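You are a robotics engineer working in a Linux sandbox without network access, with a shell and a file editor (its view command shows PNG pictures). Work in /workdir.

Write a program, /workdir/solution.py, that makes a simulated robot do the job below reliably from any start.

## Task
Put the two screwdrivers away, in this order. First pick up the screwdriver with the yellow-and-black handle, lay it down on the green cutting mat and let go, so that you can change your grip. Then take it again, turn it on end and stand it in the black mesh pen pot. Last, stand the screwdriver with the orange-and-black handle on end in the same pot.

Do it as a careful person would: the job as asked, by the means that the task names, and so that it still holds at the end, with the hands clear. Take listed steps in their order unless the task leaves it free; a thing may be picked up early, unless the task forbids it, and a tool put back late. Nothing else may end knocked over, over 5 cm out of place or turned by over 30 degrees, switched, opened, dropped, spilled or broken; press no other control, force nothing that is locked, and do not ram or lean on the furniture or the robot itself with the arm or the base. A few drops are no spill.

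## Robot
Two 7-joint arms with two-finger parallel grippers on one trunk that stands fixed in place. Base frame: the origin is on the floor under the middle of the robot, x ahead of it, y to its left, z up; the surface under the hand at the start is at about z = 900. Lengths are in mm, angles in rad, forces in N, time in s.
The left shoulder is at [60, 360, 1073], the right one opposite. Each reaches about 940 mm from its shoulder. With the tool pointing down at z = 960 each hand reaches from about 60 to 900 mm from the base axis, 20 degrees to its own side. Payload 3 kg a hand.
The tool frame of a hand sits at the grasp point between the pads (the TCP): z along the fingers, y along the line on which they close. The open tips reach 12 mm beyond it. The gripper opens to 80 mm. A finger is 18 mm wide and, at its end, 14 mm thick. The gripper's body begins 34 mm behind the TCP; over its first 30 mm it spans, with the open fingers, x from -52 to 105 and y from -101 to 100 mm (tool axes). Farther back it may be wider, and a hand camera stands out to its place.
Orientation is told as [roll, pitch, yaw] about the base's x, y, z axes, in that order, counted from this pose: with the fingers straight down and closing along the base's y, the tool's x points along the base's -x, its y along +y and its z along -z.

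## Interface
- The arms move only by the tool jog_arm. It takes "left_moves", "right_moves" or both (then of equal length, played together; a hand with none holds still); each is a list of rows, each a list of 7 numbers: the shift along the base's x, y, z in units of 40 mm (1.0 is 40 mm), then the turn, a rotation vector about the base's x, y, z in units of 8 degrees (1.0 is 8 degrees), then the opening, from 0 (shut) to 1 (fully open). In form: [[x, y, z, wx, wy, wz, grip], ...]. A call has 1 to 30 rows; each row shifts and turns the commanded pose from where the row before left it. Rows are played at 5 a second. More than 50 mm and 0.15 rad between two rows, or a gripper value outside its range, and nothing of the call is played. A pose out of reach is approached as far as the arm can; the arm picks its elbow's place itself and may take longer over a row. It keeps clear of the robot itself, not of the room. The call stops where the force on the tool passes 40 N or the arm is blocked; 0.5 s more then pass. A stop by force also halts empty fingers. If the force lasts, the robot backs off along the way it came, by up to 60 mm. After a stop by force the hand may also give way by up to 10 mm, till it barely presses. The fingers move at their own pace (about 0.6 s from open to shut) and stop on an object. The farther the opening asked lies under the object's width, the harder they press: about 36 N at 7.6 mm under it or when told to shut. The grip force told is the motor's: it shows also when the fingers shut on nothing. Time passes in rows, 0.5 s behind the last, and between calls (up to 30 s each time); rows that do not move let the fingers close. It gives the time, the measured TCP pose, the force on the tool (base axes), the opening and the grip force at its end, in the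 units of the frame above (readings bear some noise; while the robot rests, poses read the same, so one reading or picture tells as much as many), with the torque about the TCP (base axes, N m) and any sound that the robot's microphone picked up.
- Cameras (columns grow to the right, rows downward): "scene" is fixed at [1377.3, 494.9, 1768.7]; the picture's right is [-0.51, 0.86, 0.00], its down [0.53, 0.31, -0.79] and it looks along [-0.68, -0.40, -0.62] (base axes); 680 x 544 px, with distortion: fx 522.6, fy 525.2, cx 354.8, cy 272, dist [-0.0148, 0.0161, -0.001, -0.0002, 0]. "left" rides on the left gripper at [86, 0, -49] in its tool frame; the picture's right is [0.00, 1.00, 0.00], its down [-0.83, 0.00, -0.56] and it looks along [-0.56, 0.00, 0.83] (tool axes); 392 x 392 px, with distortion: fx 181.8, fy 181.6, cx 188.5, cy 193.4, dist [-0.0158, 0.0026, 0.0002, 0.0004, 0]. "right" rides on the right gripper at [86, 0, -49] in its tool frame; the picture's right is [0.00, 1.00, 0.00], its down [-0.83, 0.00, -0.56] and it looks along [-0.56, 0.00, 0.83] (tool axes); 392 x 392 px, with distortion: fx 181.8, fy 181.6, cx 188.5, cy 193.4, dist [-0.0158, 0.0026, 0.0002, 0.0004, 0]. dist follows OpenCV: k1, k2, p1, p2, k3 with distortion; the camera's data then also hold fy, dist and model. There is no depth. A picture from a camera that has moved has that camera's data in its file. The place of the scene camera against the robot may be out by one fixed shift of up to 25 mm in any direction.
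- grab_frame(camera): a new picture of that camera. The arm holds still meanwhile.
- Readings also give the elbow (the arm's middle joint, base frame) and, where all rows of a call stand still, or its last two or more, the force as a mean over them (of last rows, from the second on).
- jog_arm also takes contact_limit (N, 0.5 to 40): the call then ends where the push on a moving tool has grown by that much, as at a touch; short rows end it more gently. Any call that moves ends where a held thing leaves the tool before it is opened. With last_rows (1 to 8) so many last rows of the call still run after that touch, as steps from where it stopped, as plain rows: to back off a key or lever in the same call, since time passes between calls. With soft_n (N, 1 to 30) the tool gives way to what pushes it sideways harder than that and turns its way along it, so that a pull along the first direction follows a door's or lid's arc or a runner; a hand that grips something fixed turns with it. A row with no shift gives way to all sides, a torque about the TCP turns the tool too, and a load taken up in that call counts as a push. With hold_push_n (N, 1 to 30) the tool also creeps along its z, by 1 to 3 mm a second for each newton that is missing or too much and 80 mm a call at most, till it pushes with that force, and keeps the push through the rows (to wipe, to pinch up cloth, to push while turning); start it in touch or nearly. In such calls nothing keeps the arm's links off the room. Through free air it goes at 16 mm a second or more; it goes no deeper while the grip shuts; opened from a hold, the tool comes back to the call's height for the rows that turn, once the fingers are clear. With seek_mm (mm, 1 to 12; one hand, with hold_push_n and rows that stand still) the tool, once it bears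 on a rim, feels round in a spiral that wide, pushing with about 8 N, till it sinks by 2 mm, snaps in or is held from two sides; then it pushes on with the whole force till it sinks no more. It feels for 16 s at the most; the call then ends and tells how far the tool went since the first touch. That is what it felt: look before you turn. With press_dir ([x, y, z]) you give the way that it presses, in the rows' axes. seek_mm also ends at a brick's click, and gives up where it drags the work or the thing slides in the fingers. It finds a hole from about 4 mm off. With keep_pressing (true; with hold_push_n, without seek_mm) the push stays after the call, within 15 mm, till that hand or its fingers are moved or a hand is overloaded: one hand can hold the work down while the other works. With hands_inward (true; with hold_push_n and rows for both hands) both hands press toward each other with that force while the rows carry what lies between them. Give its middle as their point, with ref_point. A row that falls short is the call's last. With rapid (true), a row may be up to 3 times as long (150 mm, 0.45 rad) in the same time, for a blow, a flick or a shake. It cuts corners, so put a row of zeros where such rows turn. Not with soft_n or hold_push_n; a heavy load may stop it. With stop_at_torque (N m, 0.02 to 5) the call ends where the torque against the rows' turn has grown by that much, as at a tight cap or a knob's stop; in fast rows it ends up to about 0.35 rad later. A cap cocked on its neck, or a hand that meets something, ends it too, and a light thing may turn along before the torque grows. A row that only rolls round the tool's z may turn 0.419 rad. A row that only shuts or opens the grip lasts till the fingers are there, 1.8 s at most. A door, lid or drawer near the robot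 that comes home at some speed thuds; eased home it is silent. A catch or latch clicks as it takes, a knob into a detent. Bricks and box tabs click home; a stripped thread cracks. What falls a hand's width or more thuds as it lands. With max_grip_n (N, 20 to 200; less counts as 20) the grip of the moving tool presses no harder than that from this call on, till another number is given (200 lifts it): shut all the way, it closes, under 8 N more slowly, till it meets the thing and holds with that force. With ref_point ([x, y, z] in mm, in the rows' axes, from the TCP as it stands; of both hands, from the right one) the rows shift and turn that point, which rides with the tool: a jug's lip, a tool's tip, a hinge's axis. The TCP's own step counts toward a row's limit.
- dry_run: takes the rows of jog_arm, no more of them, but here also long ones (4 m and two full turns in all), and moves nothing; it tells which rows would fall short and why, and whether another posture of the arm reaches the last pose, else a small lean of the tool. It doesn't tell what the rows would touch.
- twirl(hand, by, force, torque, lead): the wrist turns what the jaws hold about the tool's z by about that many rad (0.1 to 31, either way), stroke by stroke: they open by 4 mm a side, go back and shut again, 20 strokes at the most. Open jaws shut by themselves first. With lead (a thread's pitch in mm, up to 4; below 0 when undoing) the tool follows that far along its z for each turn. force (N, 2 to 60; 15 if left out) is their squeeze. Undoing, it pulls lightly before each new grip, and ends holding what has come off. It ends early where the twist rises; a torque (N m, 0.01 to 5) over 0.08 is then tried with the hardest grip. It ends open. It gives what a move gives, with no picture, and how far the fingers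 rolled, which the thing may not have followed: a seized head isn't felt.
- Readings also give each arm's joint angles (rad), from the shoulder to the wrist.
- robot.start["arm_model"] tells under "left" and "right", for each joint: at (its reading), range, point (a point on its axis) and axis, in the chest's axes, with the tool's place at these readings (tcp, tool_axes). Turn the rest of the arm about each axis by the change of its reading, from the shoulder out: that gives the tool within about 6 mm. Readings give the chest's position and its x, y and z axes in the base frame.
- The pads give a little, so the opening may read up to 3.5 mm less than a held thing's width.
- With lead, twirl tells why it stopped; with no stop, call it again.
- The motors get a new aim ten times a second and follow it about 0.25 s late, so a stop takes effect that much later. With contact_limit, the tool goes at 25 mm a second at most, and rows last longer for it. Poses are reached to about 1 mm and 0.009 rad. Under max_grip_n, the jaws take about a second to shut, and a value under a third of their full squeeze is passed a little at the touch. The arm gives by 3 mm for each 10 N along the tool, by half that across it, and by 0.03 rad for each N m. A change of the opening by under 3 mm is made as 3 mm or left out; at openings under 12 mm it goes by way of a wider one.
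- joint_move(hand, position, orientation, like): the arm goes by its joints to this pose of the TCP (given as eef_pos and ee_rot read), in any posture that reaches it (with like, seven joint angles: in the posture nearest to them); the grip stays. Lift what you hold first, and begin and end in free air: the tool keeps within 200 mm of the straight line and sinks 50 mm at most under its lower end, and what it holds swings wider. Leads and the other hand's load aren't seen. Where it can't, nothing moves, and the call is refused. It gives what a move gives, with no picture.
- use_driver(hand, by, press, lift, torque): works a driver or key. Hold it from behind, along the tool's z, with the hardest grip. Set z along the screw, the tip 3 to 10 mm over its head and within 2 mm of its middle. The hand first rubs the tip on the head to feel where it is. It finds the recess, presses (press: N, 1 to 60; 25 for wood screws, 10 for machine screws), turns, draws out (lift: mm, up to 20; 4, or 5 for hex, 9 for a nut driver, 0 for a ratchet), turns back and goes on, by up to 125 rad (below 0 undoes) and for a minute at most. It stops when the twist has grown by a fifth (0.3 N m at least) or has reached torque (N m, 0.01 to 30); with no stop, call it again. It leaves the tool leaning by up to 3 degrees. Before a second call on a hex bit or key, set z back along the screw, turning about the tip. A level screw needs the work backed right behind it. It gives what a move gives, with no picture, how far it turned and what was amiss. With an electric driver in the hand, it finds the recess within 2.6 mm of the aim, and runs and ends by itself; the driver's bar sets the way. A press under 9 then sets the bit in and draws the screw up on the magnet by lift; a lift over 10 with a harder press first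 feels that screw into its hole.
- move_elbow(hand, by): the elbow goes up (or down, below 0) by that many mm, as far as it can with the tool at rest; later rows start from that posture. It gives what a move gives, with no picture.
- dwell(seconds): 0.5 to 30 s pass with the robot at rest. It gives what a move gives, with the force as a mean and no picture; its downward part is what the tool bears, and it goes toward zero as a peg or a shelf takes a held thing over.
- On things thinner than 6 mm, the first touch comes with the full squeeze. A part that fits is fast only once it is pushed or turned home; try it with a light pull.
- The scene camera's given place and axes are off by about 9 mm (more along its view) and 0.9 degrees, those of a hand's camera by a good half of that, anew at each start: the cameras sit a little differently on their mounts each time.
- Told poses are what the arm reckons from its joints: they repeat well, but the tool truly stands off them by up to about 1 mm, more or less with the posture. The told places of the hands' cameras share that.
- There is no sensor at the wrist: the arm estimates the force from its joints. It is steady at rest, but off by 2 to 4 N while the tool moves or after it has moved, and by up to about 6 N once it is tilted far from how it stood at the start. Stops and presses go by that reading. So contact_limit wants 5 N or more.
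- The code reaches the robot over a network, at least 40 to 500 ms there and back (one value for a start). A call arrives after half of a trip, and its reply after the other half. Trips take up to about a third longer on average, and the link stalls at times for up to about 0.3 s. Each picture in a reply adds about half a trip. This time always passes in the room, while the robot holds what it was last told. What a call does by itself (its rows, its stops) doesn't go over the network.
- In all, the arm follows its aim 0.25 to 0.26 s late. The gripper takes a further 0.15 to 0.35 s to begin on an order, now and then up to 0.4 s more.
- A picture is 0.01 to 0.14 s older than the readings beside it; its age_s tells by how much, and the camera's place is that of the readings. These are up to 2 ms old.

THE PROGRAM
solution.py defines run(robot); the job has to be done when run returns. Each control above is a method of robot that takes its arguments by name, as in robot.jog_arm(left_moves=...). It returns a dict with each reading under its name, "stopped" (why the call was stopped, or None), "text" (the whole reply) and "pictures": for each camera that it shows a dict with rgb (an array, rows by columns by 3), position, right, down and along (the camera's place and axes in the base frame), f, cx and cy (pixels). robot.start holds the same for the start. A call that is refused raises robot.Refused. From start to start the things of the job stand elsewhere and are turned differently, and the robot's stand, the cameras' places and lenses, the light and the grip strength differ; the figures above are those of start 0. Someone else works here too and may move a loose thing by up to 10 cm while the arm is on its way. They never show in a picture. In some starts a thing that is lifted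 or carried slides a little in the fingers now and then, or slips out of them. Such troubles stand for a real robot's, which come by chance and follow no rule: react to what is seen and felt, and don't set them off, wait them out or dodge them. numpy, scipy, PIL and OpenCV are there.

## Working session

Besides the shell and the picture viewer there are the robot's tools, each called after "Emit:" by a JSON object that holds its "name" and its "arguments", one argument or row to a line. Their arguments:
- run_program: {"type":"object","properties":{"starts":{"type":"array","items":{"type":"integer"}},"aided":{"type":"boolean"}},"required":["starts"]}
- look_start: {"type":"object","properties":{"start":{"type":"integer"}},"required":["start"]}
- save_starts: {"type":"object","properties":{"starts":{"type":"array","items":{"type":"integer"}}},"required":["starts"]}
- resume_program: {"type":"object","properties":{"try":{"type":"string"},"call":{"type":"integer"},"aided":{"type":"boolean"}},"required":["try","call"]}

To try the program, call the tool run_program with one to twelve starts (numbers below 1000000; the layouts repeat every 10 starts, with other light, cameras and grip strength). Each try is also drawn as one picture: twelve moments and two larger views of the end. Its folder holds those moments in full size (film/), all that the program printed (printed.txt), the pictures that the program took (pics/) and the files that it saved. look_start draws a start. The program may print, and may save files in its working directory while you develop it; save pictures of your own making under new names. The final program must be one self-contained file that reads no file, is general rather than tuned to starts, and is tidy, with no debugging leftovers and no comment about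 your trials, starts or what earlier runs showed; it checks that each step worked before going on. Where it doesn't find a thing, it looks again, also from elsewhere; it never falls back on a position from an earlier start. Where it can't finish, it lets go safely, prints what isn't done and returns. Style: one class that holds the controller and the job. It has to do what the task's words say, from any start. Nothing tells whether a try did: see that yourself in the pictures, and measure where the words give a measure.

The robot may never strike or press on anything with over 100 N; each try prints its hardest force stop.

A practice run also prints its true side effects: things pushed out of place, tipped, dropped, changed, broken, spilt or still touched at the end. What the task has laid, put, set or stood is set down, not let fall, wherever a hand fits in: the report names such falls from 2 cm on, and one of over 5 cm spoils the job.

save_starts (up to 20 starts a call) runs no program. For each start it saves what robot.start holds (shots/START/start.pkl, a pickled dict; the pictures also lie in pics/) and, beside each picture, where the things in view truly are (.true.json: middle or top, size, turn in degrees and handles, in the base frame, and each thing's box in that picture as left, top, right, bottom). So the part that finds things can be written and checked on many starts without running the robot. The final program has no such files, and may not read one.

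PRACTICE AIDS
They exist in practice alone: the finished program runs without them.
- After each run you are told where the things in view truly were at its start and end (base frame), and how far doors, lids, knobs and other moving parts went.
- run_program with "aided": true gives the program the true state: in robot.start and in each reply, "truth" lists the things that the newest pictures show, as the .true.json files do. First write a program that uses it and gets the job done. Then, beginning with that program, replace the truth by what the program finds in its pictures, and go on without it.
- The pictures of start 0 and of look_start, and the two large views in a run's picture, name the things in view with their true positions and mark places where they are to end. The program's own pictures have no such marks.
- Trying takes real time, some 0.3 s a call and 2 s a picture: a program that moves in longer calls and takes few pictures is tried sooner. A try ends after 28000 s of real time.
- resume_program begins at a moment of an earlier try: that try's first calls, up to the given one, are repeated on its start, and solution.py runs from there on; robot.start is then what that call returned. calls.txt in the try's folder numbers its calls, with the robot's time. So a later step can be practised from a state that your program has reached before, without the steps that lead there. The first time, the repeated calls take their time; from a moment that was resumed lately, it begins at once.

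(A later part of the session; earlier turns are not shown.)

View /workdir/view/mat.png

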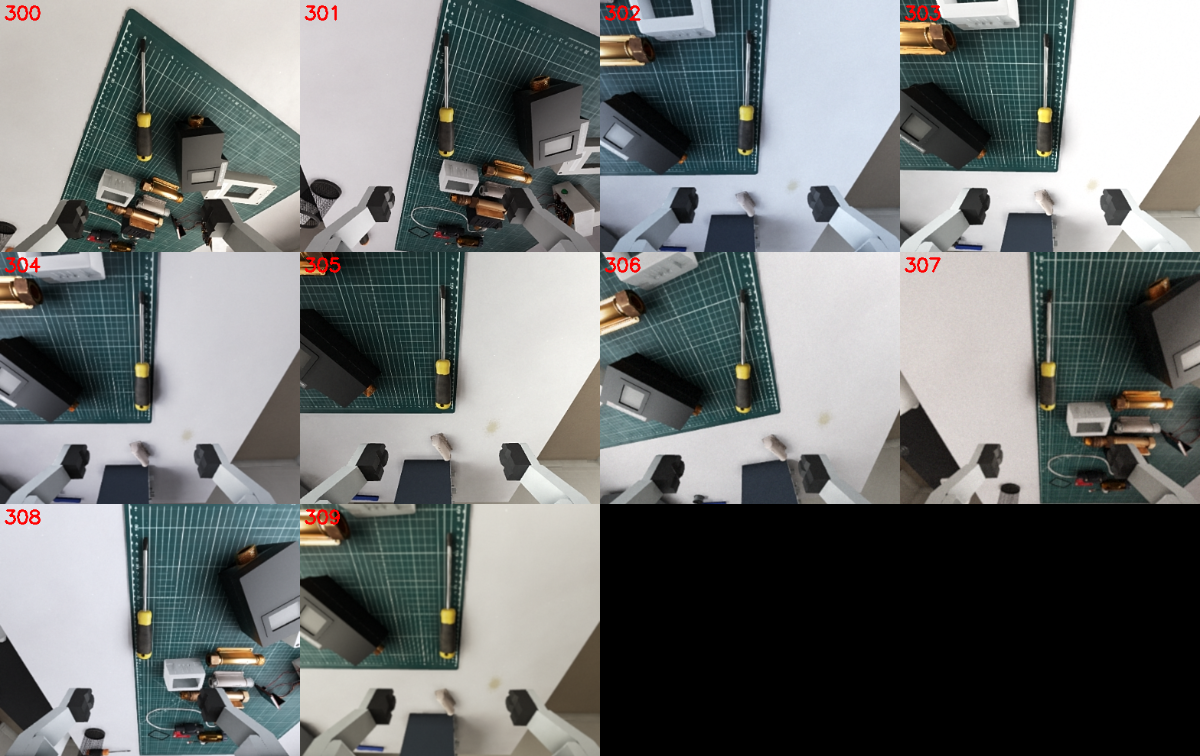

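```bash
cd /workdir && grep -v "^    fit\|^see_pot\|^see_lying" runs/020_start27/log.txt | cut -c1-230 | grep -n -B16 -A8 "cannot reach" | head -60
```

```text
93-  jog 73 left n20  t 115.1 at [381.4, 499.5, 1250.0] w 79.6 g 0.0 F [0.6, -0.4, -0.6] q [-0.15, -0.65, -0.18, 2.2, -0.11, 1.58, -0.29]  
94-  jog 74 right n2  t 116.1 at [474.4, -229.7, 1176.2] w 79.9 g 0.0 F [0.7, -2.6, -1.6] q [0.09, -0.17, -0.25, 2.28, 1.13, 1.78, 0.95]  
95-  jog 75 right n22  t 121.0 at [421.7, -394.3, 1176.4] w 79.9 g 0.1 F [0.2, 1.0, -0.2] q [0.18, -0.64, -0.21, 2.39, -0.13, 1.39, -0.11]  
96-  jog 76 right n2  t 122.0 at [420.7, -394.5, 1119.8] w 79.9 g 0.0 F [-0.4, 0.3, 0.1] q [0.16, -0.63, -0.22, 2.53, -0.14, 1.24, -0.1]  
97-PIC v21 right call 77 yellow centre [417.0, -22.0, 1010.0] orange butt [525.7, -377.2, 915.0] way [-0.98, -0.21, 0.0] pot [424.0, -36.0, 949.0] tilt 0
98-choose_grip(right,orange) -> (175.00,0.21,1) [0.0s]
99-INJECT grip (175.0, 0.21, 1)
100-  jog 79 right n6  t 124.6 at [355.5, -414.7, 996.4] w 58.0 g 0.0 F [-0.1, -0.4, 0.4] q [0.24, -0.96, -0.59, 3.03, -0.55, 0.84, -0.04]  
101-PIC v22 right call 80 yellow centre [417.0, -22.0, 1010.0] orange butt [525.7, -377.2, 915.0] way [-0.98, -0.21, 0.0] pot [424.0, -36.0, 949.0] tilt 0
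102-still_there(orange,right) -> {butt=[526.0, -380.4, 915.5] way=[-0.98, -0.17, 0.0] match=0.67 black=0.77} [0.0s]
103-  jog 81 right n1  t 125.6 at [354.7, -410.9, 988.1] w 58.0 g 0.0 F [-0.6, 0.5, 0.4] q [0.38, -1.02, -0.76, 3.03, -0.75, 0.9, 0.13]  
104-  jog 82 right n16 6.0 t 127.8 at [353.7, -411.0, 956.3] w 58.0 g 0.1 F [0.7, -0.8, 1.7] q [0.57, -1.13, -1.05, 3.03, -1.09, 0.99, 0.33]  
105-  jog 83 right n9 6.0 t 128.5 at [353.7, -411.0, 956.3] w 58.0 g 0.2 F [0.7, -0.8, 1.7] q [0.57, -1.13, -1.05, 3.03, -1.09, 0.99, 0.33]  
106-  jog 84 right n9 6.0 t 129.3 at [353.7, -411.0, 956.3] w 58.0 g 0.0 F [0.8, -0.7, 1.6] q [0.57, -1.13, -1.05, 3.03, -1.09, 0.99, 0.33]  
107-  jog 85 right n9 6.0 t 130.0 at [353.7, -411.0, 956.3] w 58.0 g 0.1 F [0.9, -0.7, 1.7] q [0.57, -1.13, -1.05, 3.03, -1.09, 0.99, 0.33]  
108-  jog 86 right n9 6.0 t 130.8 at [353.7, -411.0, 956.3] w 58.0 g 0.1 F [0.8, -0.6, 1.7] q [0.57, -1.13, -1.05, 3.03, -1.09, 0.99, 0.33]  
109:pick_up RAISED RuntimeError('the right arm cannot reach [ 354. -411.  917.]')
110:stand_in_pot RAISED RuntimeError('the right arm cannot reach [ 354. -411.  917.]')
111-  jog 87 right n1  t 131.9 at [353.7, -411.0, 955.8] w 79.9 g 0.1 F [0.8, -0.5, 1.9] q [0.57, -1.13, -1.05, 3.04, -1.09, 0.99, 0.33]  
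112-  jog 88 right n6  t 133.7 at [353.4, -410.5, 1175.7] w 79.9 g 0.1 F [0.5, 0.1, 0.3] q [0.72, -1.25, -0.56, 2.61, -0.59, 1.5, 0.27]  
113-  jog 89 right n3  t 134.8 at [380.6, -499.6, 1250.1] w 79.9 g 0.1 F [-0.9, 0.9, 0.5] q [0.75, -0.96, -0.67, 2.17, -0.54, 1.78, 0.2]  
114-JOINT_MOVE right t 136.7 [380.7, -499.5, 1250.1] [0.082, -0.689, -0.328, 2.208, -0.209, 1.597, -0.182] None
115-stand_back() -> None [0.0s]
116-  jog 91 left n7  t 139.4 at [514.1, 300.4, 1242.6] w 79.6 g 0.3 F [0.2, -0.6, -0.7] q [0.01, 0.1, 0.09, 1.46, 0.07, 2.16, 0.13]  
117-PIC v23 left call 92 yellow centre [417.0, -22.0, 1010.0] orange butt [525.7, -377.2, 915.0] way [-0.98, -0.21, 0.0] pot [424.0, -36.0, 949.0] tilt 0
118-  jog 93 left n17  t 144.3 at [473.5, 158.6, 1175.7] w 79.6 g 0.1 F [-2.8, -1.4, -0.5] q [-0.03, -0.18, 0.02, 2.31, 1.26, 1.69, 0.97]  
```

View /workdir/runs/021_start304/film.png

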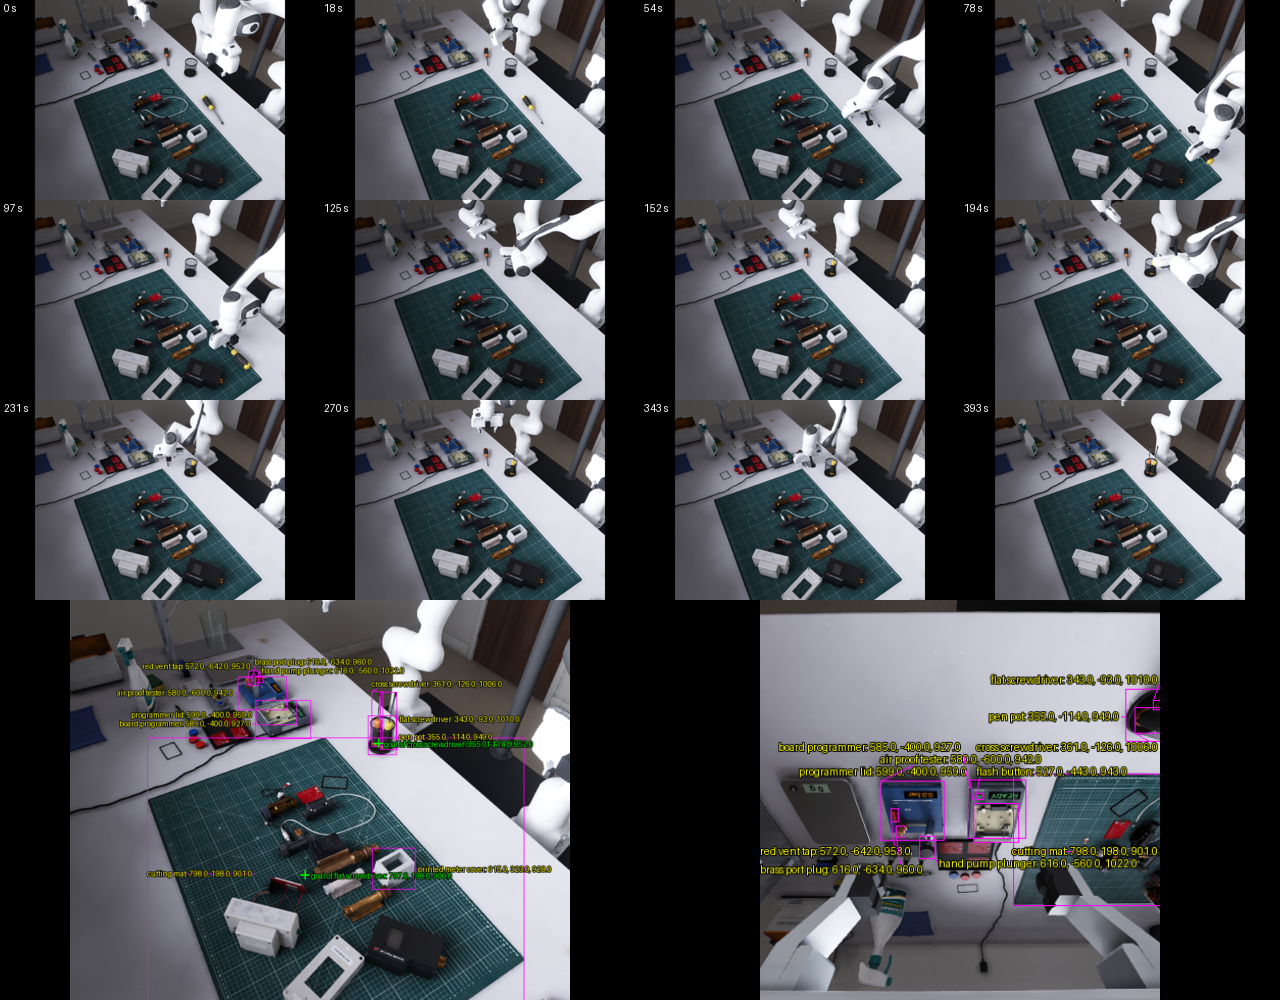

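Emit:
{"name": "run_program", "arguments": {
  "starts": [5010,6121,7232,8343,9454,10565,11676,12787,13898,14909]
}}

```text
start 5010: the program ran to its end; ended at 212 s after 131 calls; force stops 0; side effects: none; picture: runs/022_start5010/film.png
truly, at the start (base frame, mm): flat screwdriver middle [475.0, 257.0, 915.0], turned -100.0 degrees; cutting mat middle [848.0, 198.0, 901.0], turned -90.0 degrees; pen pot middle [391.0, -111.0, 949.0], turned 29.0 degrees; cross screwdriver middle [431.0, -395.0, 915.0], turned -82.0 degrees; programmer lid middle [649.0, -400.0, 959.0], turned to -0.0 degrees (shut 0.0, open 105.0); board programmer middle [635.0, -400.0, 927.0], turned -90.0 degrees; flash button middle [577.0, -443.0, 943.0], slid to -0.0 (shut 0.0, open 2.0); hand pump plunger middle [666.0, -560.0, 1022.0], slid to -0.0 (shut 0.0, open 35.0); brass check valve middle [705.0, 250.0, 925.0], turned 96.0 degrees; printed meter cover middle [665.0, 323.0, 928.0], turned 2.0 degrees; four-pin plug middle [767.0, -99.0, 905.0], turned 20.0 degrees; white probe lead middle [694.0, 86.0, 905.0]; circuit board middle [794.0, -421.0, 905.0], turned -91.0 degrees; display lens middle [628.0, -38.0, 904.0], turned 145.0 degrees; flow meter middle [788.0, 216.0, 932.0], turned 62.0 degrees; grey printed turbine body middle [731.0, 42.0, 921.0], turned 97.0 degrees
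truly, at the end (base frame, mm): flat screwdriver middle [384.0, -94.0, 1010.0], turned 59.0 degrees; cutting mat middle [848.0, 198.0, 901.0], turned -90.0 degrees; pen pot middle [391.0, -111.0, 949.0], turned 29.0 degrees; cross screwdriver middle [400.0, -129.0, 1005.0], turned -63.0 degrees; flash button middle [577.0, -443.0, 943.0], slid to -0.0 (shut 0.0, open 2.0); hand pump plunger middle [666.0, -560.0, 1022.0], slid to -0.0 (shut 0.0, open 35.0); red vent tap middle [622.0, -642.0, 953.0], turned to 90.0 degrees (shut 0.0, open 90.0); programmer lid middle [649.0, -400.0, 959.0], turned to -0.0 degrees (shut 0.0, open 105.0); air proof tester middle [630.0, -600.0, 942.0], turned -90.0 degrees; brass port plug middle [666.0, -634.0, 960.0], turned -90.0 degrees; board programmer middle [635.0, -400.0, 927.0], turned -90.0 degrees
truly, parts that move: programmer lid turns from 0 (shut) to 105 (open) degrees: -0 at the start, -0 to -0 on the way, -0 at the end; flash button slides from 0 (shut) to 2 (open) mm: -0 at the start, -0 to -0 on the way, -0 at the end; hand pump plunger slides from 0 (shut) to 35 (open) mm: -0 at the start, -0 to -0 on the way, -0 at the end; red vent tap turns from 0 (shut) to 90 (open) degrees: 90 at the start, 90 to 90 on the way, 90 at the end; brass union nut turns from 0 (shut) to 360 (open) degrees: -0 at the start, -0 to -0 on the way, -0 at the end; logger rocker switch turns from -11 (shut) to 11 (open) degrees: -11 at the start, -11 to -11 on the way, -11 at the end; spacers drawer slides from 0 (shut) to 105 (open) mm: 0 at the start, 0 to 0 on the way, 0 at the end; spare drawer slides from 0 (shut) to 105 (open) mm: 0 at the start, 0 to 0 on the way, 0 at the end
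Setback: the yellow screwdriver slipped out of the fingers.
Both screwdrivers stand in the pot.

start 6121: the program ran to its end; ended at 274 s after 153 calls; force stops 0; side effects: none; picture: runs/022_start6121/film.png
truly, at the start (base frame, mm): flat screwdriver middle [513.0, 292.0, 915.0], turned 87.0 degrees; cutting mat middle [898.0, 148.0, 901.0], turned -90.0 degrees; pen pot middle [365.0, 93.0, 949.0], turned -14.0 degrees; cross screwdriver middle [452.0, -112.0, 915.0], turned 100.0 degrees; printed meter cover middle [715.0, 273.0, 928.0], turned 2.0 degrees; brass union nut middle [775.0, 318.0, 926.0], turned to -0.0 degrees (shut 0.0, open 360.0); display lens middle [678.0, -88.0, 904.0], turned 145.0 degrees; brass check valve middle [755.0, 200.0, 925.0], turned 96.0 degrees; pressure logger middle [821.0, 464.0, 937.0], turned -80.0 degrees; flanged brass meter body middle [827.0, 318.0, 921.0], turned 45.0 degrees; logger rocker switch middle [850.0, 384.0, 930.0], turned to -11.0 degrees (shut -11.0, open 11.0); circuit board middle [771.0, -75.0, 906.0], turned 0.0 degrees; white printed meter body middle [843.0, 244.0, 921.0], turned 44.0 degrees; grey printed turbine body middle [781.0, -8.0, 921.0], turned 97.0 degrees; four-pin plug middle [817.0, -149.0, 905.0], turned 20.0 degrees; flow meter middle [838.0, 166.0, 932.0], turned 62.0 degrees
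truly, at the end (base frame, mm): flat screwdriver middle [351.0, 116.0, 1010.0], turned 113.0 degrees; cutting mat middle [898.0, 148.0, 901.0], turned -90.0 degrees; pen pot middle [364.0, 95.0, 949.0], turned -15.0 degrees; cross screwdriver middle [372.0, 79.0, 1005.0], turned -67.0 degrees; flash button middle [627.0, -493.0, 943.0], slid to -0.0 (shut 0.0, open 2.0); hand pump plunger middle [716.0, -610.0, 1022.0], slid to -0.0 (shut 0.0, open 35.0); programmer lid middle [699.0, -450.0, 959.0], turned to -0.0 degrees (shut 0.0, open 105.0)
truly, parts that move: brass union nut turns from 0 (shut) to 360 (open) degrees: -0 at the start, -0 to -0 on the way, -0 at the end; logger rocker switch turns from -11 (shut) to 11 (open) degrees: -11 at the start, -11 to -11 on the way, -11 at the end; flash button slides from 0 (shut) to 2 (open) mm: -0 at the start, -0 to -0 on the way, -0 at the end; hand pump plunger slides from 0 (shut) to 35 (open) mm: -0 at the start, -0 to -0 on the way, -0 at the end; programmer lid turns from 0 (shut) to 105 (open) degrees: -0 at the start, -0 to -0 on the way, -0 at the end; back nuts drawer slides from 0 (shut) to 105 (open) mm: 0 at the start, 0 to 0 on the way, 0 at the end; spacers drawer slides from 0 (shut) to 105 (open) mm: 0 at the start, 0 to 0 on the way, 0 at the end; spare drawer slides from 0 (shut) to 105 (open) mm: 0 at the start, 0 to 0 on the way, 0 at the end
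Both screwdrivers stand in the pot.

start 7232: the program ran to its end; ended at 193 s after 113 calls; force stops 0; side effects: none; picture: runs/022_start7232/film.png
truly, at the start (base frame, mm): flat screwdriver middle [400.0, 239.0, 915.0], turned 3.0 degrees; cutting mat middle [848.0, 298.0, 901.0], turned -90.0 degrees; pen pot middle [448.0, 80.0, 949.0], turned 42.0 degrees; cross screwdriver middle [286.0, -266.0, 915.0], turned 98.0 degrees; programmer lid middle [650.0, -300.0, 959.0], turned to -0.0 degrees (shut 0.0, open 105.0); board programmer middle [635.0, -300.0, 927.0], turned -90.0 degrees; flash button middle [577.0, -343.0, 943.0], slid to -0.0 (shut 0.0, open 2.0); hand pump plunger middle [666.0, -460.0, 1022.0], slid to -0.0 (shut 0.0, open 35.0); circuit board middle [794.0, -321.0, 905.0], turned -91.0 degrees; printed meter cover middle [665.0, 423.0, 928.0], turned 2.0 degrees; four-pin plug middle [767.0, 2.0, 905.0], turned 20.0 degrees; brass check valve middle [705.0, 350.0, 925.0], turned 96.0 degrees; display lens middle [628.0, 62.0, 904.0], turned 145.0 degrees; four-core sensor lead middle [818.0, 5.0, 908.0]; circuit board middle [865.0, -320.0, 905.0], turned -89.0 degrees; antistatic tray middle [830.0, -365.0, 906.0], turned -90.0 degrees
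truly, at the end (base frame, mm): flat screwdriver middle [440.0, 98.0, 1010.0], turned 59.0 degrees; cutting mat middle [848.0, 298.0, 901.0], turned -90.0 degrees; pen pot middle [448.0, 80.0, 949.0], turned 42.0 degrees; cross screwdriver middle [458.0, 63.0, 1005.0], turned -64.0 degrees; hand pump plunger middle [666.0, -460.0, 1022.0], slid to -0.0 (shut 0.0, open 35.0); red vent tap middle [622.0, -542.0, 953.0], turned to 90.0 degrees (shut 0.0, open 90.0); brass port plug middle [666.0, -534.0, 960.0], turned -90.0 degrees; air proof tester middle [630.0, -500.0, 942.0], turned -90.0 degrees; printed meter cover middle [665.0, 423.0, 928.0], turned 2.0 degrees; programmer lid middle [650.0, -300.0, 959.0], turned to -0.0 degrees (shut 0.0, open 105.0)
truly, parts that move: programmer lid turns from 0 (shut) to 105 (open) degrees: -0 at the start, -0 to -0 on the way, -0 at the end; flash button slides from 0 (shut) to 2 (open) mm: -0 at the start, -0 to -0 on the way, -0 at the end; hand pump plunger slides from 0 (shut) to 35 (open) mm: -0 at the start, -0 to -0 on the way, -0 at the end; red vent tap turns from 0 (shut) to 90 (open) degrees: 90 at the start, 90 to 90 on the way, 90 at the end; brass union nut turns from 0 (shut) to 360 (open) degrees: -0 at the start, -0 to -0 on the way, -0 at the end; meter power button slides from 0 (shut) to 1 (open) mm: -0 at the start, -0 to -0 on the way, -0 at the end; green power button slides from 0 (shut) to 2 (open) mm: -0 at the start, -0 to -0 on the way, -0 at the end; back nuts drawer slides from 0 (shut) to 105 (open) mm: 0 at the start, 0 to 0 on the way, 0 at the end
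Both screwdrivers stand in the pot.

start 8343: the program ran to its end; ended at 302 s after 181 calls; force stops 0; side effects: none; picture: runs/022_start8343/film.png
truly, at the start (base frame, mm): flat screwdriver middle [379.0, 337.0, 915.0], turned -113.0 degrees; cutting mat middle [848.0, 248.0, 901.0], turned -90.0 degrees; pen pot middle [472.0, 27.0, 949.0], turned 5.0 degrees; cross screwdriver middle [454.0, -306.0, 915.0], turned -121.0 degrees; display lens middle [628.0, 12.0, 904.0], turned 145.0 degrees; programmer lid middle [649.0, -350.0, 959.0], turned to -0.0 degrees (shut 0.0, open 105.0); printed meter cover middle [665.0, 373.0, 928.0], turned 2.0 degrees; four-pin plug middle [767.0, -49.0, 905.0], turned 20.0 degrees; circuit board middle [721.0, 25.0, 906.0], turned 0.0 degrees; board programmer middle [635.0, -350.0, 927.0], turned -90.0 degrees
truly, at the end (base frame, mm): flat screwdriver middle [457.0, 46.0, 1010.0], turned 110.0 degrees; cutting mat middle [848.0, 248.0, 901.0], turned -90.0 degrees; pen pot middle [472.0, 27.0, 949.0], turned 5.0 degrees; cross screwdriver middle [483.0, 15.0, 1005.0], turned 60.0 degrees; hand pump plunger middle [666.0, -510.0, 1022.0], slid to -0.0 (shut 0.0, open 35.0); red vent tap middle [622.0, -592.0, 953.0], turned to 90.0 degrees (shut 0.0, open 90.0); brass port plug middle [666.0, -584.0, 960.0], turned -90.0 degrees; air proof tester middle [630.0, -550.0, 942.0], turned -90.0 degrees; programmer lid middle [649.0, -350.0, 959.0], turned to -0.0 degrees (shut 0.0, open 105.0); board programmer middle [635.0, -350.0, 927.0], turned -90.0 degrees; printed meter cover middle [665.0, 373.0, 928.0], turned 2.0 degrees
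truly, parts that move: programmer lid turns from 0 (shut) to 105 (open) degrees: -0 at the start, -0 to -0 on the way, -0 at the end; hand pump plunger slides from 0 (shut) to 35 (open) mm: -0 at the start, -0 to -0 on the way, -0 at the end; flash button slides from 0 (shut) to 2 (open) mm: -0 at the start, -0 to -0 on the way, -0 at the end; red vent tap turns from 0 (shut) to 90 (open) degrees: 90 at the start, 90 to 90 on the way, 90 at the end; brass union nut turns from 0 (shut) to 360 (open) degrees: -0 at the start, -0 to -0 on the way, -0 at the end; logger rocker switch turns from -11 (shut) to 11 (open) degrees: -11 at the start, -11 to -11 on the way, -11 at the end; ribbed union nut turns from 0 (shut) to 360 (open) degrees: 0 at the start, 0 to 0 on the way, 0 at the end
Setback: the orange screwdriver slipped out of the fingers.
Setback: the orange screwdriver slipped out of the fingers.
Both screwdrivers stand in the pot.

start 9454: the program ran to its end; ended at 649 s after 364 calls; force stops 0; side effects: none; picture: runs/022_start9454/film.png
truly, at the start (base frame, mm): flat screwdriver middle [433.0, 226.0, 915.0], turned 83.0 degrees; cutting mat middle [798.0, 198.0, 901.0], turned -90.0 degrees; pen pot middle [355.0, -115.0, 949.0], turned 101.0 degrees; cross screwdriver middle [403.0, -346.0, 915.0], turned 65.0 degrees; printed meter cover middle [615.0, 323.0, 928.0], turned 2.0 degrees; brass check valve middle [655.0, 250.0, 925.0], turned 96.0 degrees; programmer lid middle [599.0, -400.0, 959.0], turned to -0.0 degrees (shut 0.0, open 105.0); flash button middle [527.0, -443.0, 943.0], slid to -0.0 (shut 0.0, open 2.0); white probe lead middle [644.0, 86.0, 905.0]; board programmer middle [585.0, -400.0, 927.0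], turned -90.0 degrees; flow meter middle [738.0, 216.0, 932.0], turned 62.0 degrees; brass union nut middle [675.0, 368.0, 926.0], turned to -0.0 degrees (shut 0.0, open 360.0); grey printed turbine body middle [681.0, 42.0, 921.0], turned 97.0 degrees; hand pump plunger middle [616.0, -560.0, 1022.0], slid to -0.0 (shut 0.0, open 35.0); display lens middle [578.0, -38.0, 904.0], turned 145.0 degrees; white printed meter body middle [743.0, 294.0, 921.0], turned 44.0 degrees
truly, at the end (base frame, mm): flat screwdriver middle [381.0, -130.0, 999.0], turned -31.0 degrees; cutting mat middle [798.0, 198.0, 901.0], turned -90.0 degrees; pen pot middle [355.0, -115.0, 949.0], turned 101.0 degrees; cross screwdriver middle [403.0, -346.0, 915.0], turned 65.0 degrees; hand pump plunger middle [616.0, -560.0, 1022.0], slid to -0.0 (shut 0.0, open 35.0); flash button middle [527.0, -443.0, 943.0], slid to -0.0 (shut 0.0, open 2.0); programmer lid middle [599.0, -400.0, 959.0], turned to -0.0 degrees (shut 0.0, open 105.0); red vent tap middle [572.0, -642.0, 953.0], turned to 90.0 degrees (shut 0.0, open 90.0); brass port plug middle [616.0, -634.0, 960.0], turned -90.0 degrees; air proof tester middle [580.0, -600.0, 942.0], turned -90.0 degrees; board programmer middle [585.0, -400.0, 927.0], turned -90.0 degrees; printed meter cover middle [615.0, 323.0, 928.0], turned 2.0 degrees
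truly, parts that move: programmer lid turns from 0 (shut) to 105 (open) degrees: -0 at the start, -0 to -0 on the way, -0 at the end; flash button slides from 0 (shut) to 2 (open) mm: -0 at the start, -0 to -0 on the way, -0 at the end; brass union nut turns from 0 (shut) to 360 (open) degrees: -0 at the start, -0 to -0 on the way, -0 at the end; hand pump plunger slides from 0 (shut) to 35 (open) mm: -0 at the start, -0 to -0 on the way, -0 at the end; red vent tap turns from 0 (shut) to 90 (open) degrees: 90 at the start, 90 to 90 on the way, 90 at the end
Setback: the yellow screwdriver slipped out of the fingers.
Setback: the yellow screwdriver slipped out of the fingers.
Setback: the yellow screwdriver slipped out of the fingers.
Setback: the yellow screwdriver slipped out of the fingers.
Setback: the yellow screwdriver slipped out of the fingers.
Setback: the left arm cannot reach [ 405. -137. 1045.].
Setback: the left arm cannot reach [ 405. -136. 1045.].
Setback: the left arm cannot reach [ 405. -136. 1045.].
Setback: the left arm cannot reach [ 403. -135. 1046.].
Setback: the left arm cannot reach [ 404. -136. 1045.].
Setback: the left arm cannot reach [ 404. -137. 1045.].
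Not done: make room in the pot; stand the orange screwdriver in the pot.

start 10565: the program ran to its end; ended at 387 s after 205 calls; force stops 0; side effects: none; picture: runs/022_start10565/film.png
truly, at the start (base frame, mm): flat screwdriver middle [333.0, 316.0, 915.0], turned -65.0 degrees; cutting mat middle [848.0, 198.0, 901.0], turned -90.0 degrees; pen pot middle [475.0, -101.0, 949.0], turned -113.0 degrees; cross screwdriver middle [355.0, -312.0, 915.0], turned 109.0 degrees; programmer lid middle [650.0, -400.0, 959.0], turned to -0.0 degrees (shut 0.0, open 105.0); flash button middle [577.0, -443.0, 943.0], slid to -0.0 (shut 0.0, open 2.0); board programmer middle [635.0, -400.0, 927.0], turned -90.0 degrees; printed meter cover middle [665.0, 323.0, 928.0], turned 2.0 degrees; hand pump plunger middle [666.0, -560.0, 1022.0], slid to -0.0 (shut 0.0, open 35.0); brass union nut middle [725.0, 369.0, 926.0], turned to -0.0 degrees (shut 0.0, open 360.0); brass check valve middle [705.0, 250.0, 925.0], turned 96.0 degrees; display lens middle [628.0, -38.0, 904.0], turned 145.0 degrees; flanged brass meter body middle [777.0, 368.0, 921.0], turned 45.0 degrees; four-pin plug middle [767.0, -98.0, 905.0], turned 20.0 degrees; logger rocker switch middle [799.0, 434.0, 930.0], turned to -11.0 degrees (shut -11.0, open 11.0); white printed meter body middle [793.0, 294.0, 921.0], turned 44.0 degrees
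truly, at the end (base frame, mm): flat screwdriver middle [456.0, -113.0, 1010.0], turned 172.0 degrees; cutting mat middle [848.0, 198.0, 901.0], turned -90.0 degrees; pen pot middle [475.0, -101.0, 949.0], turned -113.0 degrees; cross screwdriver middle [486.0, -88.0, 1005.0], turned -58.0 degrees; hand pump plunger middle [666.0, -560.0, 1022.0], slid to -0.0 (shut 0.0, open 35.0); red vent tap middle [622.0, -642.0, 953.0], turned to 90.0 degrees (shut 0.0, open 90.0); programmer lid middle [650.0, -400.0, 959.0], turned to -0.0 degrees (shut 0.0, open 105.0); air proof tester middle [630.0, -600.0, 942.0], turned -90.0 degrees; brass port plug middle [666.0, -634.0, 960.0], turned -90.0 degrees; board programmer middle [635.0, -400.0, 927.0], turned -90.0 degrees
truly, parts that move: programmer lid turns from 0 (shut) to 105 (open) degrees: -0 at the start, -0 to -0 on the way, -0 at the end; flash button slides from 0 (shut) to 2 (open) mm: -0 at the start, -0 to -0 on the way, -0 at the end; hand pump plunger slides from 0 (shut) to 35 (open) mm: -0 at the start, -0 to -0 on the way, -0 at the end; brass union nut turns from 0 (shut) to 360 (open) degrees: -0 at the start, -0 to -0 on the way, -0 at the end; logger rocker switch turns from -11 (shut) to 11 (open) degrees: -11 at the start, -11 to -11 on the way, -11 at the end; red vent tap turns from 0 (shut) to 90 (open) degrees: 90 at the start, 90 to 90 on the way, 90 at the end; meter power button slides from 0 (shut) to 1 (open) mm: -0 at the start, -0 to -0 on the way, -0 at the end; ribbed union nut turns from 0 (shut) to 360 (open) degrees: 0 at the start, 0 to 0 on the way, 0 at the end
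Setback: the yellow screwdriver slipped out of the fingers.
Setback: the yellow screwdriver slipped out of the fingers.
Both screwdrivers stand in the pot.

start 11676: the program ran to its end; ended at 211 s after 132 calls; force stops 0; side effects: none; picture: runs/022_start11676/film.png
truly, at the start (base frame, mm): flat screwdriver middle [531.0, 289.0, 915.0], turned -80.0 degrees; cutting mat middle [948.0, 198.0, 901.0], turned -90.0 degrees; pen pot middle [438.0, -86.0, 949.0], turned -29.0 degrees; cross screwdriver middle [432.0, -343.0, 915.0], turned -35.0 degrees; programmer lid middle [750.0, -400.0, 959.0], turned to -0.0 degrees (shut 0.0, open 105.0); printed meter cover middle [765.0, 323.0, 928.0], turned 2.0 degrees; flash button middle [677.0, -443.0, 943.0], slid to -0.0 (shut 0.0, open 2.0); brass check valve middle [805.0, 250.0, 925.0], turned 96.0 degrees; board programmer middle [735.0, -400.0, 927.0], turned -90.0 degrees; display lens middle [728.0, -38.0, 904.0], turned 145.0 degrees; brass union nut middle [825.0, 369.0, 926.0], turned to -0.0 degrees (shut 0.0, open 360.0); four-pin plug middle [867.0, -98.0, 905.0], turned 20.0 degrees; circuit board middle [821.0, -25.0, 906.0], turned 0.0 degrees; white probe lead middle [794.0, 86.0, 905.0]; flow meter middle [888.0, 217.0, 932.0], turned 62.0 degrees; hand pump plunger middle [766.0, -560.0, 1022.0], slid to -0.0 (shut 0.0, open 35.0)
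truly, at the end (base frame, mm): flat screwdriver middle [431.0, -69.0, 1010.0], turned 56.0 degrees; cutting mat middle [948.0, 198.0, 901.0], turned -90.0 degrees; pen pot middle [438.0, -86.0, 949.0], turned -29.0 degrees; cross screwdriver middle [447.0, -104.0, 1005.0], turned -60.0 degrees
truly, parts that move: programmer lid turns from 0 (shut) to 105 (open) degrees: -0 at the start, -0 to -0 on the way, -0 at the end; flash button slides from 0 (shut) to 2 (open) mm: -0 at the start, -0 to -0 on the way, -0 at the end; brass union nut turns from 0 (shut) to 360 (open) degrees: -0 at the start, -0 to -0 on the way, -0 at the end; hand pump plunger slides from 0 (shut) to 35 (open) mm: -0 at the start, -0 to -0 on the way, -0 at the end; logger rocker switch turns from -11 (shut) to 11 (open) degrees: -11 at the start, -11 to -11 on the way, -11 at the end; green power button slides from 0 (shut) to 2 (open) mm: -0 at the start, -0 to -0 on the way, -0 at the end; back nuts drawer slides from 0 (shut) to 105 (open) mm: 0 at the start, 0 to 0 on the way, 0 at the end; red vent tap turns from 0 (shut) to 90 (open) degrees: 90 at the start, 90 to 90 on the way, 90 at the end
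Both screwdrivers stand in the pot.

start 12787: the program ran to its end; ended at 215 s after 129 calls; force stops 0; side effects: none; picture: runs/022_start12787/film.png
truly, at the start (base frame, mm): flat screwdriver middle [314.0, 171.0, 915.0], turned 58.0 degrees; cutting mat middle [848.0, 248.0, 901.0], turned -90.0 degrees; pen pot middle [424.0, -36.0, 949.0], turned -122.0 degrees; cross screwdriver middle [423.0, -399.0, 915.0], turned -168.0 degrees; programmer lid middle [649.0, -350.0, 959.0], turned to -0.0 degrees (shut 0.0, open 105.0); flash button middle [577.0, -393.0, 943.0], slid to -0.0 (shut 0.0, open 2.0); board programmer middle [635.0, -350.0, 927.0], turned -90.0 degrees; brass check valve middle [705.0, 300.0, 925.0], turned 96.0 degrees; printed meter cover middle [665.0, 373.0, 928.0], turned 2.0 degrees; hand pump plunger middle [666.0, -510.0, 1022.0], slid to -0.0 (shut 0.0, open 35.0); white probe lead middle [694.0, 136.0, 905.0]; grey printed turbine body middle [731.0, 92.0, 921.0], turned 97.0 degrees; flow meter middle [788.0, 266.0, 932.0], turned 62.0 degrees; display lens middle [628.0, 12.0, 904.0], turned 145.0 degrees; four-pin plug middle [767.0, -49.0, 905.0], turned 20.0 degrees
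truly, at the end (base frame, mm): flat screwdriver middle [408.0, -17.0, 1010.0], turned 129.0 degrees; cutting mat middle [848.0, 248.0, 901.0], turned -90.0 degrees; pen pot middle [424.0, -36.0, 949.0], turned -122.0 degrees; cross screwdriver middle [435.0, -51.0, 1005.0], turned -61.0 degrees; hand pump plunger middle [666.0, -510.0, 1022.0], slid to -0.0 (shut 0.0, open 35.0); red vent tap middle [622.0, -592.0, 953.0], turned to 90.0 degrees (shut 0.0, open 90.0); brass port plug middle [666.0, -584.0, 960.0], turned -90.0 degrees; air proof tester middle [630.0, -550.0, 942.0], turned -90.0 degrees; programmer lid middle [649.0, -350.0, 959.0], turned to -0.0 degrees (shut 0.0, open 105.0); board programmer middle [635.0, -350.0, 927.0], turned -90.0 degrees; printed meter cover middle [665.0, 373.0, 928.0], turned 2.0 degrees
truly, parts that move: programmer lid turns from 0 (shut) to 105 (open) degrees: -0 at the start, -0 to -0 on the way, -0 at the end; flash button slides from 0 (shut) to 2 (open) mm: -0 at the start, -0 to -0 on the way, -0 at the end; hand pump plunger slides from 0 (shut) to 35 (open) mm: -0 at the start, -0 to -0 on the way, -0 at the end; red vent tap turns from 0 (shut) to 90 (open) degrees: 90 at the start, 90 to 90 on the way, 90 at the end; brass union nut turns from 0 (shut) to 360 (open) degrees: -0 at the start, -0 to -0 on the way, -0 at the end; green power button slides from 0 (shut) to 2 (open) mm: -0 at the start, -0 to -0 on the way, -0 at the end; spacers drawer slides from 0 (shut) to 105 (open) mm: 0 at the start, 0 to 0 on the way, 0 at the end
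Both screwdrivers stand in the pot.

start 13898: the program ran to its end; ended at 197 s after 123 calls; force stops 0; side effects: none; picture: runs/022_start13898/film.png
truly, at the start (base frame, mm): flat screwdriver middle [302.0, 202.0, 915.0], turned 96.0 degrees; cutting mat middle [848.0, 148.0, 901.0], turned -90.0 degrees; pen pot middle [371.0, -73.0, 949.0], turned -94.0 degrees; cross screwdriver middle [403.0, -234.0, 915.0], turned 0.0 degrees; programmer lid middle [649.0, -450.0, 959.0], turned to -0.0 degrees (shut 0.0, open 105.0); printed meter cover middle [665.0, 273.0, 928.0], turned 2.0 degrees; brass check valve middle [705.0, 200.0, 925.0], turned 96.0 degrees; flash button middle [577.0, -493.0, 943.0], slid to -0.0 (shut 0.0, open 2.0); board programmer middle [635.0, -450.0, 927.0], turned -90.0 degrees; brass union nut middle [725.0, 318.0, 926.0], turned to -0.0 degrees (shut 0.0, open 360.0); display lens middle [628.0, -88.0, 904.0], turned 145.0 degrees; flow meter middle [788.0, 166.0, 932.0], turned 62.0 degrees; hand pump plunger middle [666.0, -610.0, 1022.0], slid to -0.0 (shut 0.0, open 35.0); four-pin plug middle [767.0, -149.0, 905.0], turned 20.0 degrees; white printed meter body middle [793.0, 244.0, 921.0], turned 44.0 degrees; flanged brass meter body middle [777.0, 318.0, 921.0], turned 45.0 degrees
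truly, at the end (base frame, mm): flat screwdriver middle [364.0, -55.0, 1010.0], turned 55.0 degrees; cutting mat middle [848.0, 148.0, 901.0], turned -90.0 degrees; pen pot middle [371.0, -73.0, 949.0], turned -94.0 degrees; cross screwdriver middle [379.0, -89.0, 1005.0], turned -62.0 degrees; hand pump plunger middle [666.0, -610.0, 1022.0], slid to -0.0 (shut 0.0, open 35.0); programmer lid middle [649.0, -450.0, 959.0], turned to -0.0 degrees (shut 0.0, open 105.0); board programmer middle [635.0, -450.0, 927.0], turned -90.0 degrees; red vent tap middle [622.0, -692.0, 953.0], turned to 90.0 degrees (shut 0.0, open 90.0); failed resin print middle [577.0, 714.0, 917.0], turned -65.0 degrees; air proof tester middle [630.0, -650.0, 942.0], turned -90.0 degrees; brass port plug middle [666.0, -684.0, 960.0], turned -90.0 degrees
truly, parts that move: programmer lid turns from 0 (shut) to 105 (open) degrees: -0 at the start, -0 to -0 on the way, -0 at the end; flash button slides from 0 (shut) to 2 (open) mm: -0 at the start, -0 to -0 on the way, -0 at the end; brass union nut turns from 0 (shut) to 360 (open) degrees: -0 at the start, -0 to -0 on the way, -0 at the end; hand pump plunger slides from 0 (shut) to 35 (open) mm: -0 at the start, -0 to -0 on the way, -0 at the end; red vent tap turns from 0 (shut) to 90 (open) degrees: 90 at the start, 90 to 90 on the way, 90 at the end; logger rocker switch turns from -11 (shut) to 11 (open) degrees: -11 at the start, -11 to -11 on the way, -11 at the end; meter power button slides from 0 (shut) to 1 (open) mm: -0 at the start, -0 to -0 on the way, -0 at the end; green power button slides from 0 (shut) to 2 (open) mm: -0 at the start, -0 to -0 on the way, -0 at the end
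Both screwdrivers stand in the pot.

start 14909: the program ran to its end; ended at 247 s after 161 calls; force stops 0; side effects: none; picture: runs/022_start14909/film.png
truly, at the start (base frame, mm): flat screwdriver middle [437.0, 129.0, 915.0], turned -77.0 degrees; cutting mat middle [848.0, 198.0, 901.0], turned -90.0 degrees; pen pot middle [468.0, -93.0, 949.0], turned -87.0 degrees; cross screwdriver middle [419.0, -328.0, 915.0], turned 168.0 degrees; programmer lid middle [650.0, -400.0, 959.0], turned to -0.0 degrees (shut 0.0, open 105.0); printed meter cover middle [665.0, 323.0, 928.0], turned 2.0 degrees; brass check valve middle [705.0, 250.0, 925.0], turned 96.0 degrees; flash button middle [577.0, -443.0, 943.0], slid to -0.0 (shut 0.0, open 2.0); board programmer middle [635.0, -400.0, 927.0], turned -90.0 degrees; brass union nut middle [725.0, 369.0, 926.0], turned to -0.0 degrees (shut 0.0, open 360.0); hand pump plunger middle [666.0, -560.0, 1022.0], slid to -0.0 (shut 0.0, open 35.0); flow meter middle [788.0, 217.0, 932.0], turned 62.0 degrees; white printed meter body middle [793.0, 294.0, 921.0], turned 44.0 degrees; flanged brass meter body middle [777.0, 368.0, 921.0], turned 45.0 degrees; white probe lead middle [694.0, 86.0, 905.0]; grey printed turbine body middle [731.0, 43.0, 921.0], turned 97.0 degrees
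truly, at the end (base frame, mm): flat screwdriver middle [458.0, -76.0, 1010.0], turned 85.0 degrees; cutting mat middle [848.0, 198.0, 901.0], turned -90.0 degrees; pen pot middle [468.0, -93.0, 949.0], turned -86.0 degrees; cross screwdriver middle [479.0, -109.0, 1005.0], turned -32.0 degrees; flash button middle [577.0, -443.0, 943.0], slid to -0.0 (shut 0.0, open 2.0); hand pump plunger middle [666.0, -560.0, 1022.0], slid to -0.0 (shut 0.0, open 35.0); red vent tap middle [622.0, -642.0, 953.0], turned to 90.0 degrees (shut 0.0, open 90.0); programmer lid middle [650.0, -400.0, 959.0], turned to -0.0 degrees (shut 0.0, open 105.0); air proof tester middle [630.0, -600.0, 942.0], turned -90.0 degrees; brass port plug middle [666.0, -634.0, 960.0], turned -90.0 degrees; board programmer middle [635.0, -400.0, 927.0], turned -90.0 degrees
truly, parts that move: programmer lid turns from 0 (shut) to 105 (open) degrees: -0 at the start, -0 to -0 on the way, -0 at the end; flash button slides from 0 (shut) to 2 (open) mm: -0 at the start, -0 to -0 on the way, -0 at the end; brass union nut turns from 0 (shut) to 360 (open) degrees: -0 at the start, -0 to -0 on the way, -0 at the end; hand pump plunger slides from 0 (shut) to 35 (open) mm: -0 at the start, -0 to -0 on the way, -0 at the end; logger rocker switch turns from -11 (shut) to 11 (open) degrees: -11 at the start, -11 to -11 on the way, -11 at the end; red vent tap turns from 0 (shut) to 90 (open) degrees: 90 at the start, 90 to 90 on the way, 90 at the end
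Setback: the yellow screwdriver slipped out of the fingers.
Setback: the orange screwdriver slipped out of the fingers.
Both screwdrivers stand in the pot.
```

```bash
cd /workdir && ls runs/022_start9454/pics/*.png | wc -l; ls runs/022_start9454/pics/*.png | xargs -n1 basename | tr '\n' ' ' | cut -c1-1400; echo; awk '{printf "%s:%s:%s ", $1,$2,substr($4,1,3)}' runs/022_start9454/calls.txt | cut -c2200-4200; cat mont.py | head -20
```

```text
71
000_left.png 000_right.png 000_scene.png 003_left.png 007_right.png 010_right.png 014_right.png 017_right.png 022_left.png 026_left.png 029_left.png 033_left.png 036_left.png 040_left.png 053_left.png 056_left.png 060_left.png 072_left.png 076_left.png 080_left.png 092_left.png 094_left.png 098_left.png 101_left.png 115_left.png 116_left.png 120_left.png 124_left.png 135_left.png 139_right.png 141_left.png 144_right.png 149_left.png 152_left.png 155_left.png 166_left.png 169_right.png 172_left.png 174_right.png 179_left.png 182_left.png 185_left.png 197_right.png 200_right.png 202_right.png 208_left.png 209_right.png 234_left.png 237_right.png 241_left.png 244_right.png 268_left.png 271_right.png 275_left.png 278_right.png 296_left.png 300_right.png 303_left.png 306_right.png 331_left.png 334_right.png 337_left.png 340_right.png 363_left.png 366_right.png 369_left.png 372_right.png 397_left.png 400_right.png 403_left.png 406_right.png 

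jog 171:286.0:jog 172:288.1:jog 173:289.9:jog 174:290.1:gra 175:290.4:gra 176:293.4:jog 177:296.4:jog 178:297.3:jog 179:298.3:jog 180:299.3:jog 181:300.8:jog 182:302.6:jog 183:304.2:jog 184:305.1:jog 185:306.0:jog 186:307.0:jog 187:307.9:jog 188:308.8:jog 189:309.7:jog 190:310.6:jog 191:311.5:jog 192:315.4:jog 193:321.2:joi 194:322.1:jog 195:323.2:jog 196:328.1:jog 197:330.2:jog 198:330.4:gra 199:332.6:jog 200:334.5:jog 201:334.6:gra 202:339.7:jog 203:340.9:jog 204:341.1:gra 205:345.4:jog 206:346.5:jog 207:346.7:gra 208:350.0:jog 209:352.7:jog 210:353.7:jog 211:354.6:jog 212:355.6:jog 213:356.5:jog 214:358.3:jog 215:360.8:jog 216:361.7:jog 217:362.6:jog 218:363.5:jog 219:364.4:jog 220:365.5:jog 221:366.3:jog 222:367.2:jog 223:372.1:jog 224:378.6:joi 225:379.4:jog 226:380.5:jog 227:385.4:jog 228:388.3:jog 229:388.4:gra 230:391.2:jog 231:393.3:jog 232:393.5:gra 233:398.6:jog 234:399.8:jog 235:400.0:gra 236:404.0:jog 237:405.1:jog 238:405.3:gra 239:408.6:jog 240:411.4:jog 241:412.3:jog 242:413.2:jog 243:414.1:jog 244:415.1:jog 245:416.7:jog 246:418.6:jog 247:420.2:jog 248:421.5:jog 249:423.2:jog 250:424.7:jog 251:428.7:jog 252:429.8:jog 253:434.7:jog 254:437.5:jog 255:437.7:gra 256:440.5:jog 257:442.6:jog 258:442.8:gra 259:448.6:jog 260:449.6:jog 261:449.8:gra 262:454.1:jog 263:455.2:jog 264:455.4:gra 265:458.7:jog 266:461.4:jog 267:462.5:jog 268:463.5:jog 269:464.5:jog 270:465.5:jog 271:467.2:jog 272:468.5:jog 273:469.7:jog 274:470.6:jog 275:471.4:jog 276:472.3:jog 277:473.2:jog 278:474.1:jog 279:475.0:jog 280:475.9:jog 281:480.6:jog 282:487.3:joi 283:488.2:jog 284:489.3:jog 285:494.2:jog 286:497.1:jog 287:497.2:gra 288:500.2:jog 289:503.1:jog 290:503.3:gra 291:509.2:jog 292:510.2:jog 293:510.4:gra 294:514.7:jog 295:516.5:jog 296:516.7:gra 297:520.0:jog 298:522.7:jog 299:523.6:jog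 300:524.5:jog 301:525.4:jog 302:526.2:jog 303:527.8:jog 304:529.6:jog 305:530.7:jog 306:532.4:jog 307:533.9:jog 308:534.9:jog 309:535.8:jog 310:537.0:jog 311:540.9:jog 312:546.5:joi 313:547.4
import pickle,glob,cv2,numpy as np,sys
def mont(ims,n=4,out='view/m.png',size=392):
    ims=[cv2.resize(i,(size,size)) if i.shape[:2]!=(size,size) else i for i in ims]
    while len(ims)%n: ims.append(np.zeros_like(ims[0]))
    cv2.imwrite(out,np.vstack([np.hstack(ims[i:i+n]) for i in range(0,len(ims),n)]))
if __name__=='__main__':
    ims=[]
    for f in sorted(glob.glob(sys.argv[1]+'/v*.pkl')):
        r=pickle.load(open(f,'rb'))
        for c,p in r['pictures'].items():
            im=p['rgb'][...,::-1].copy(); cv2.putText(im,f.split('/')[-1][:-4],(5,18),0,.6,(0,0,255),2); ims.append(im)
    mont(ims,size=330)
```

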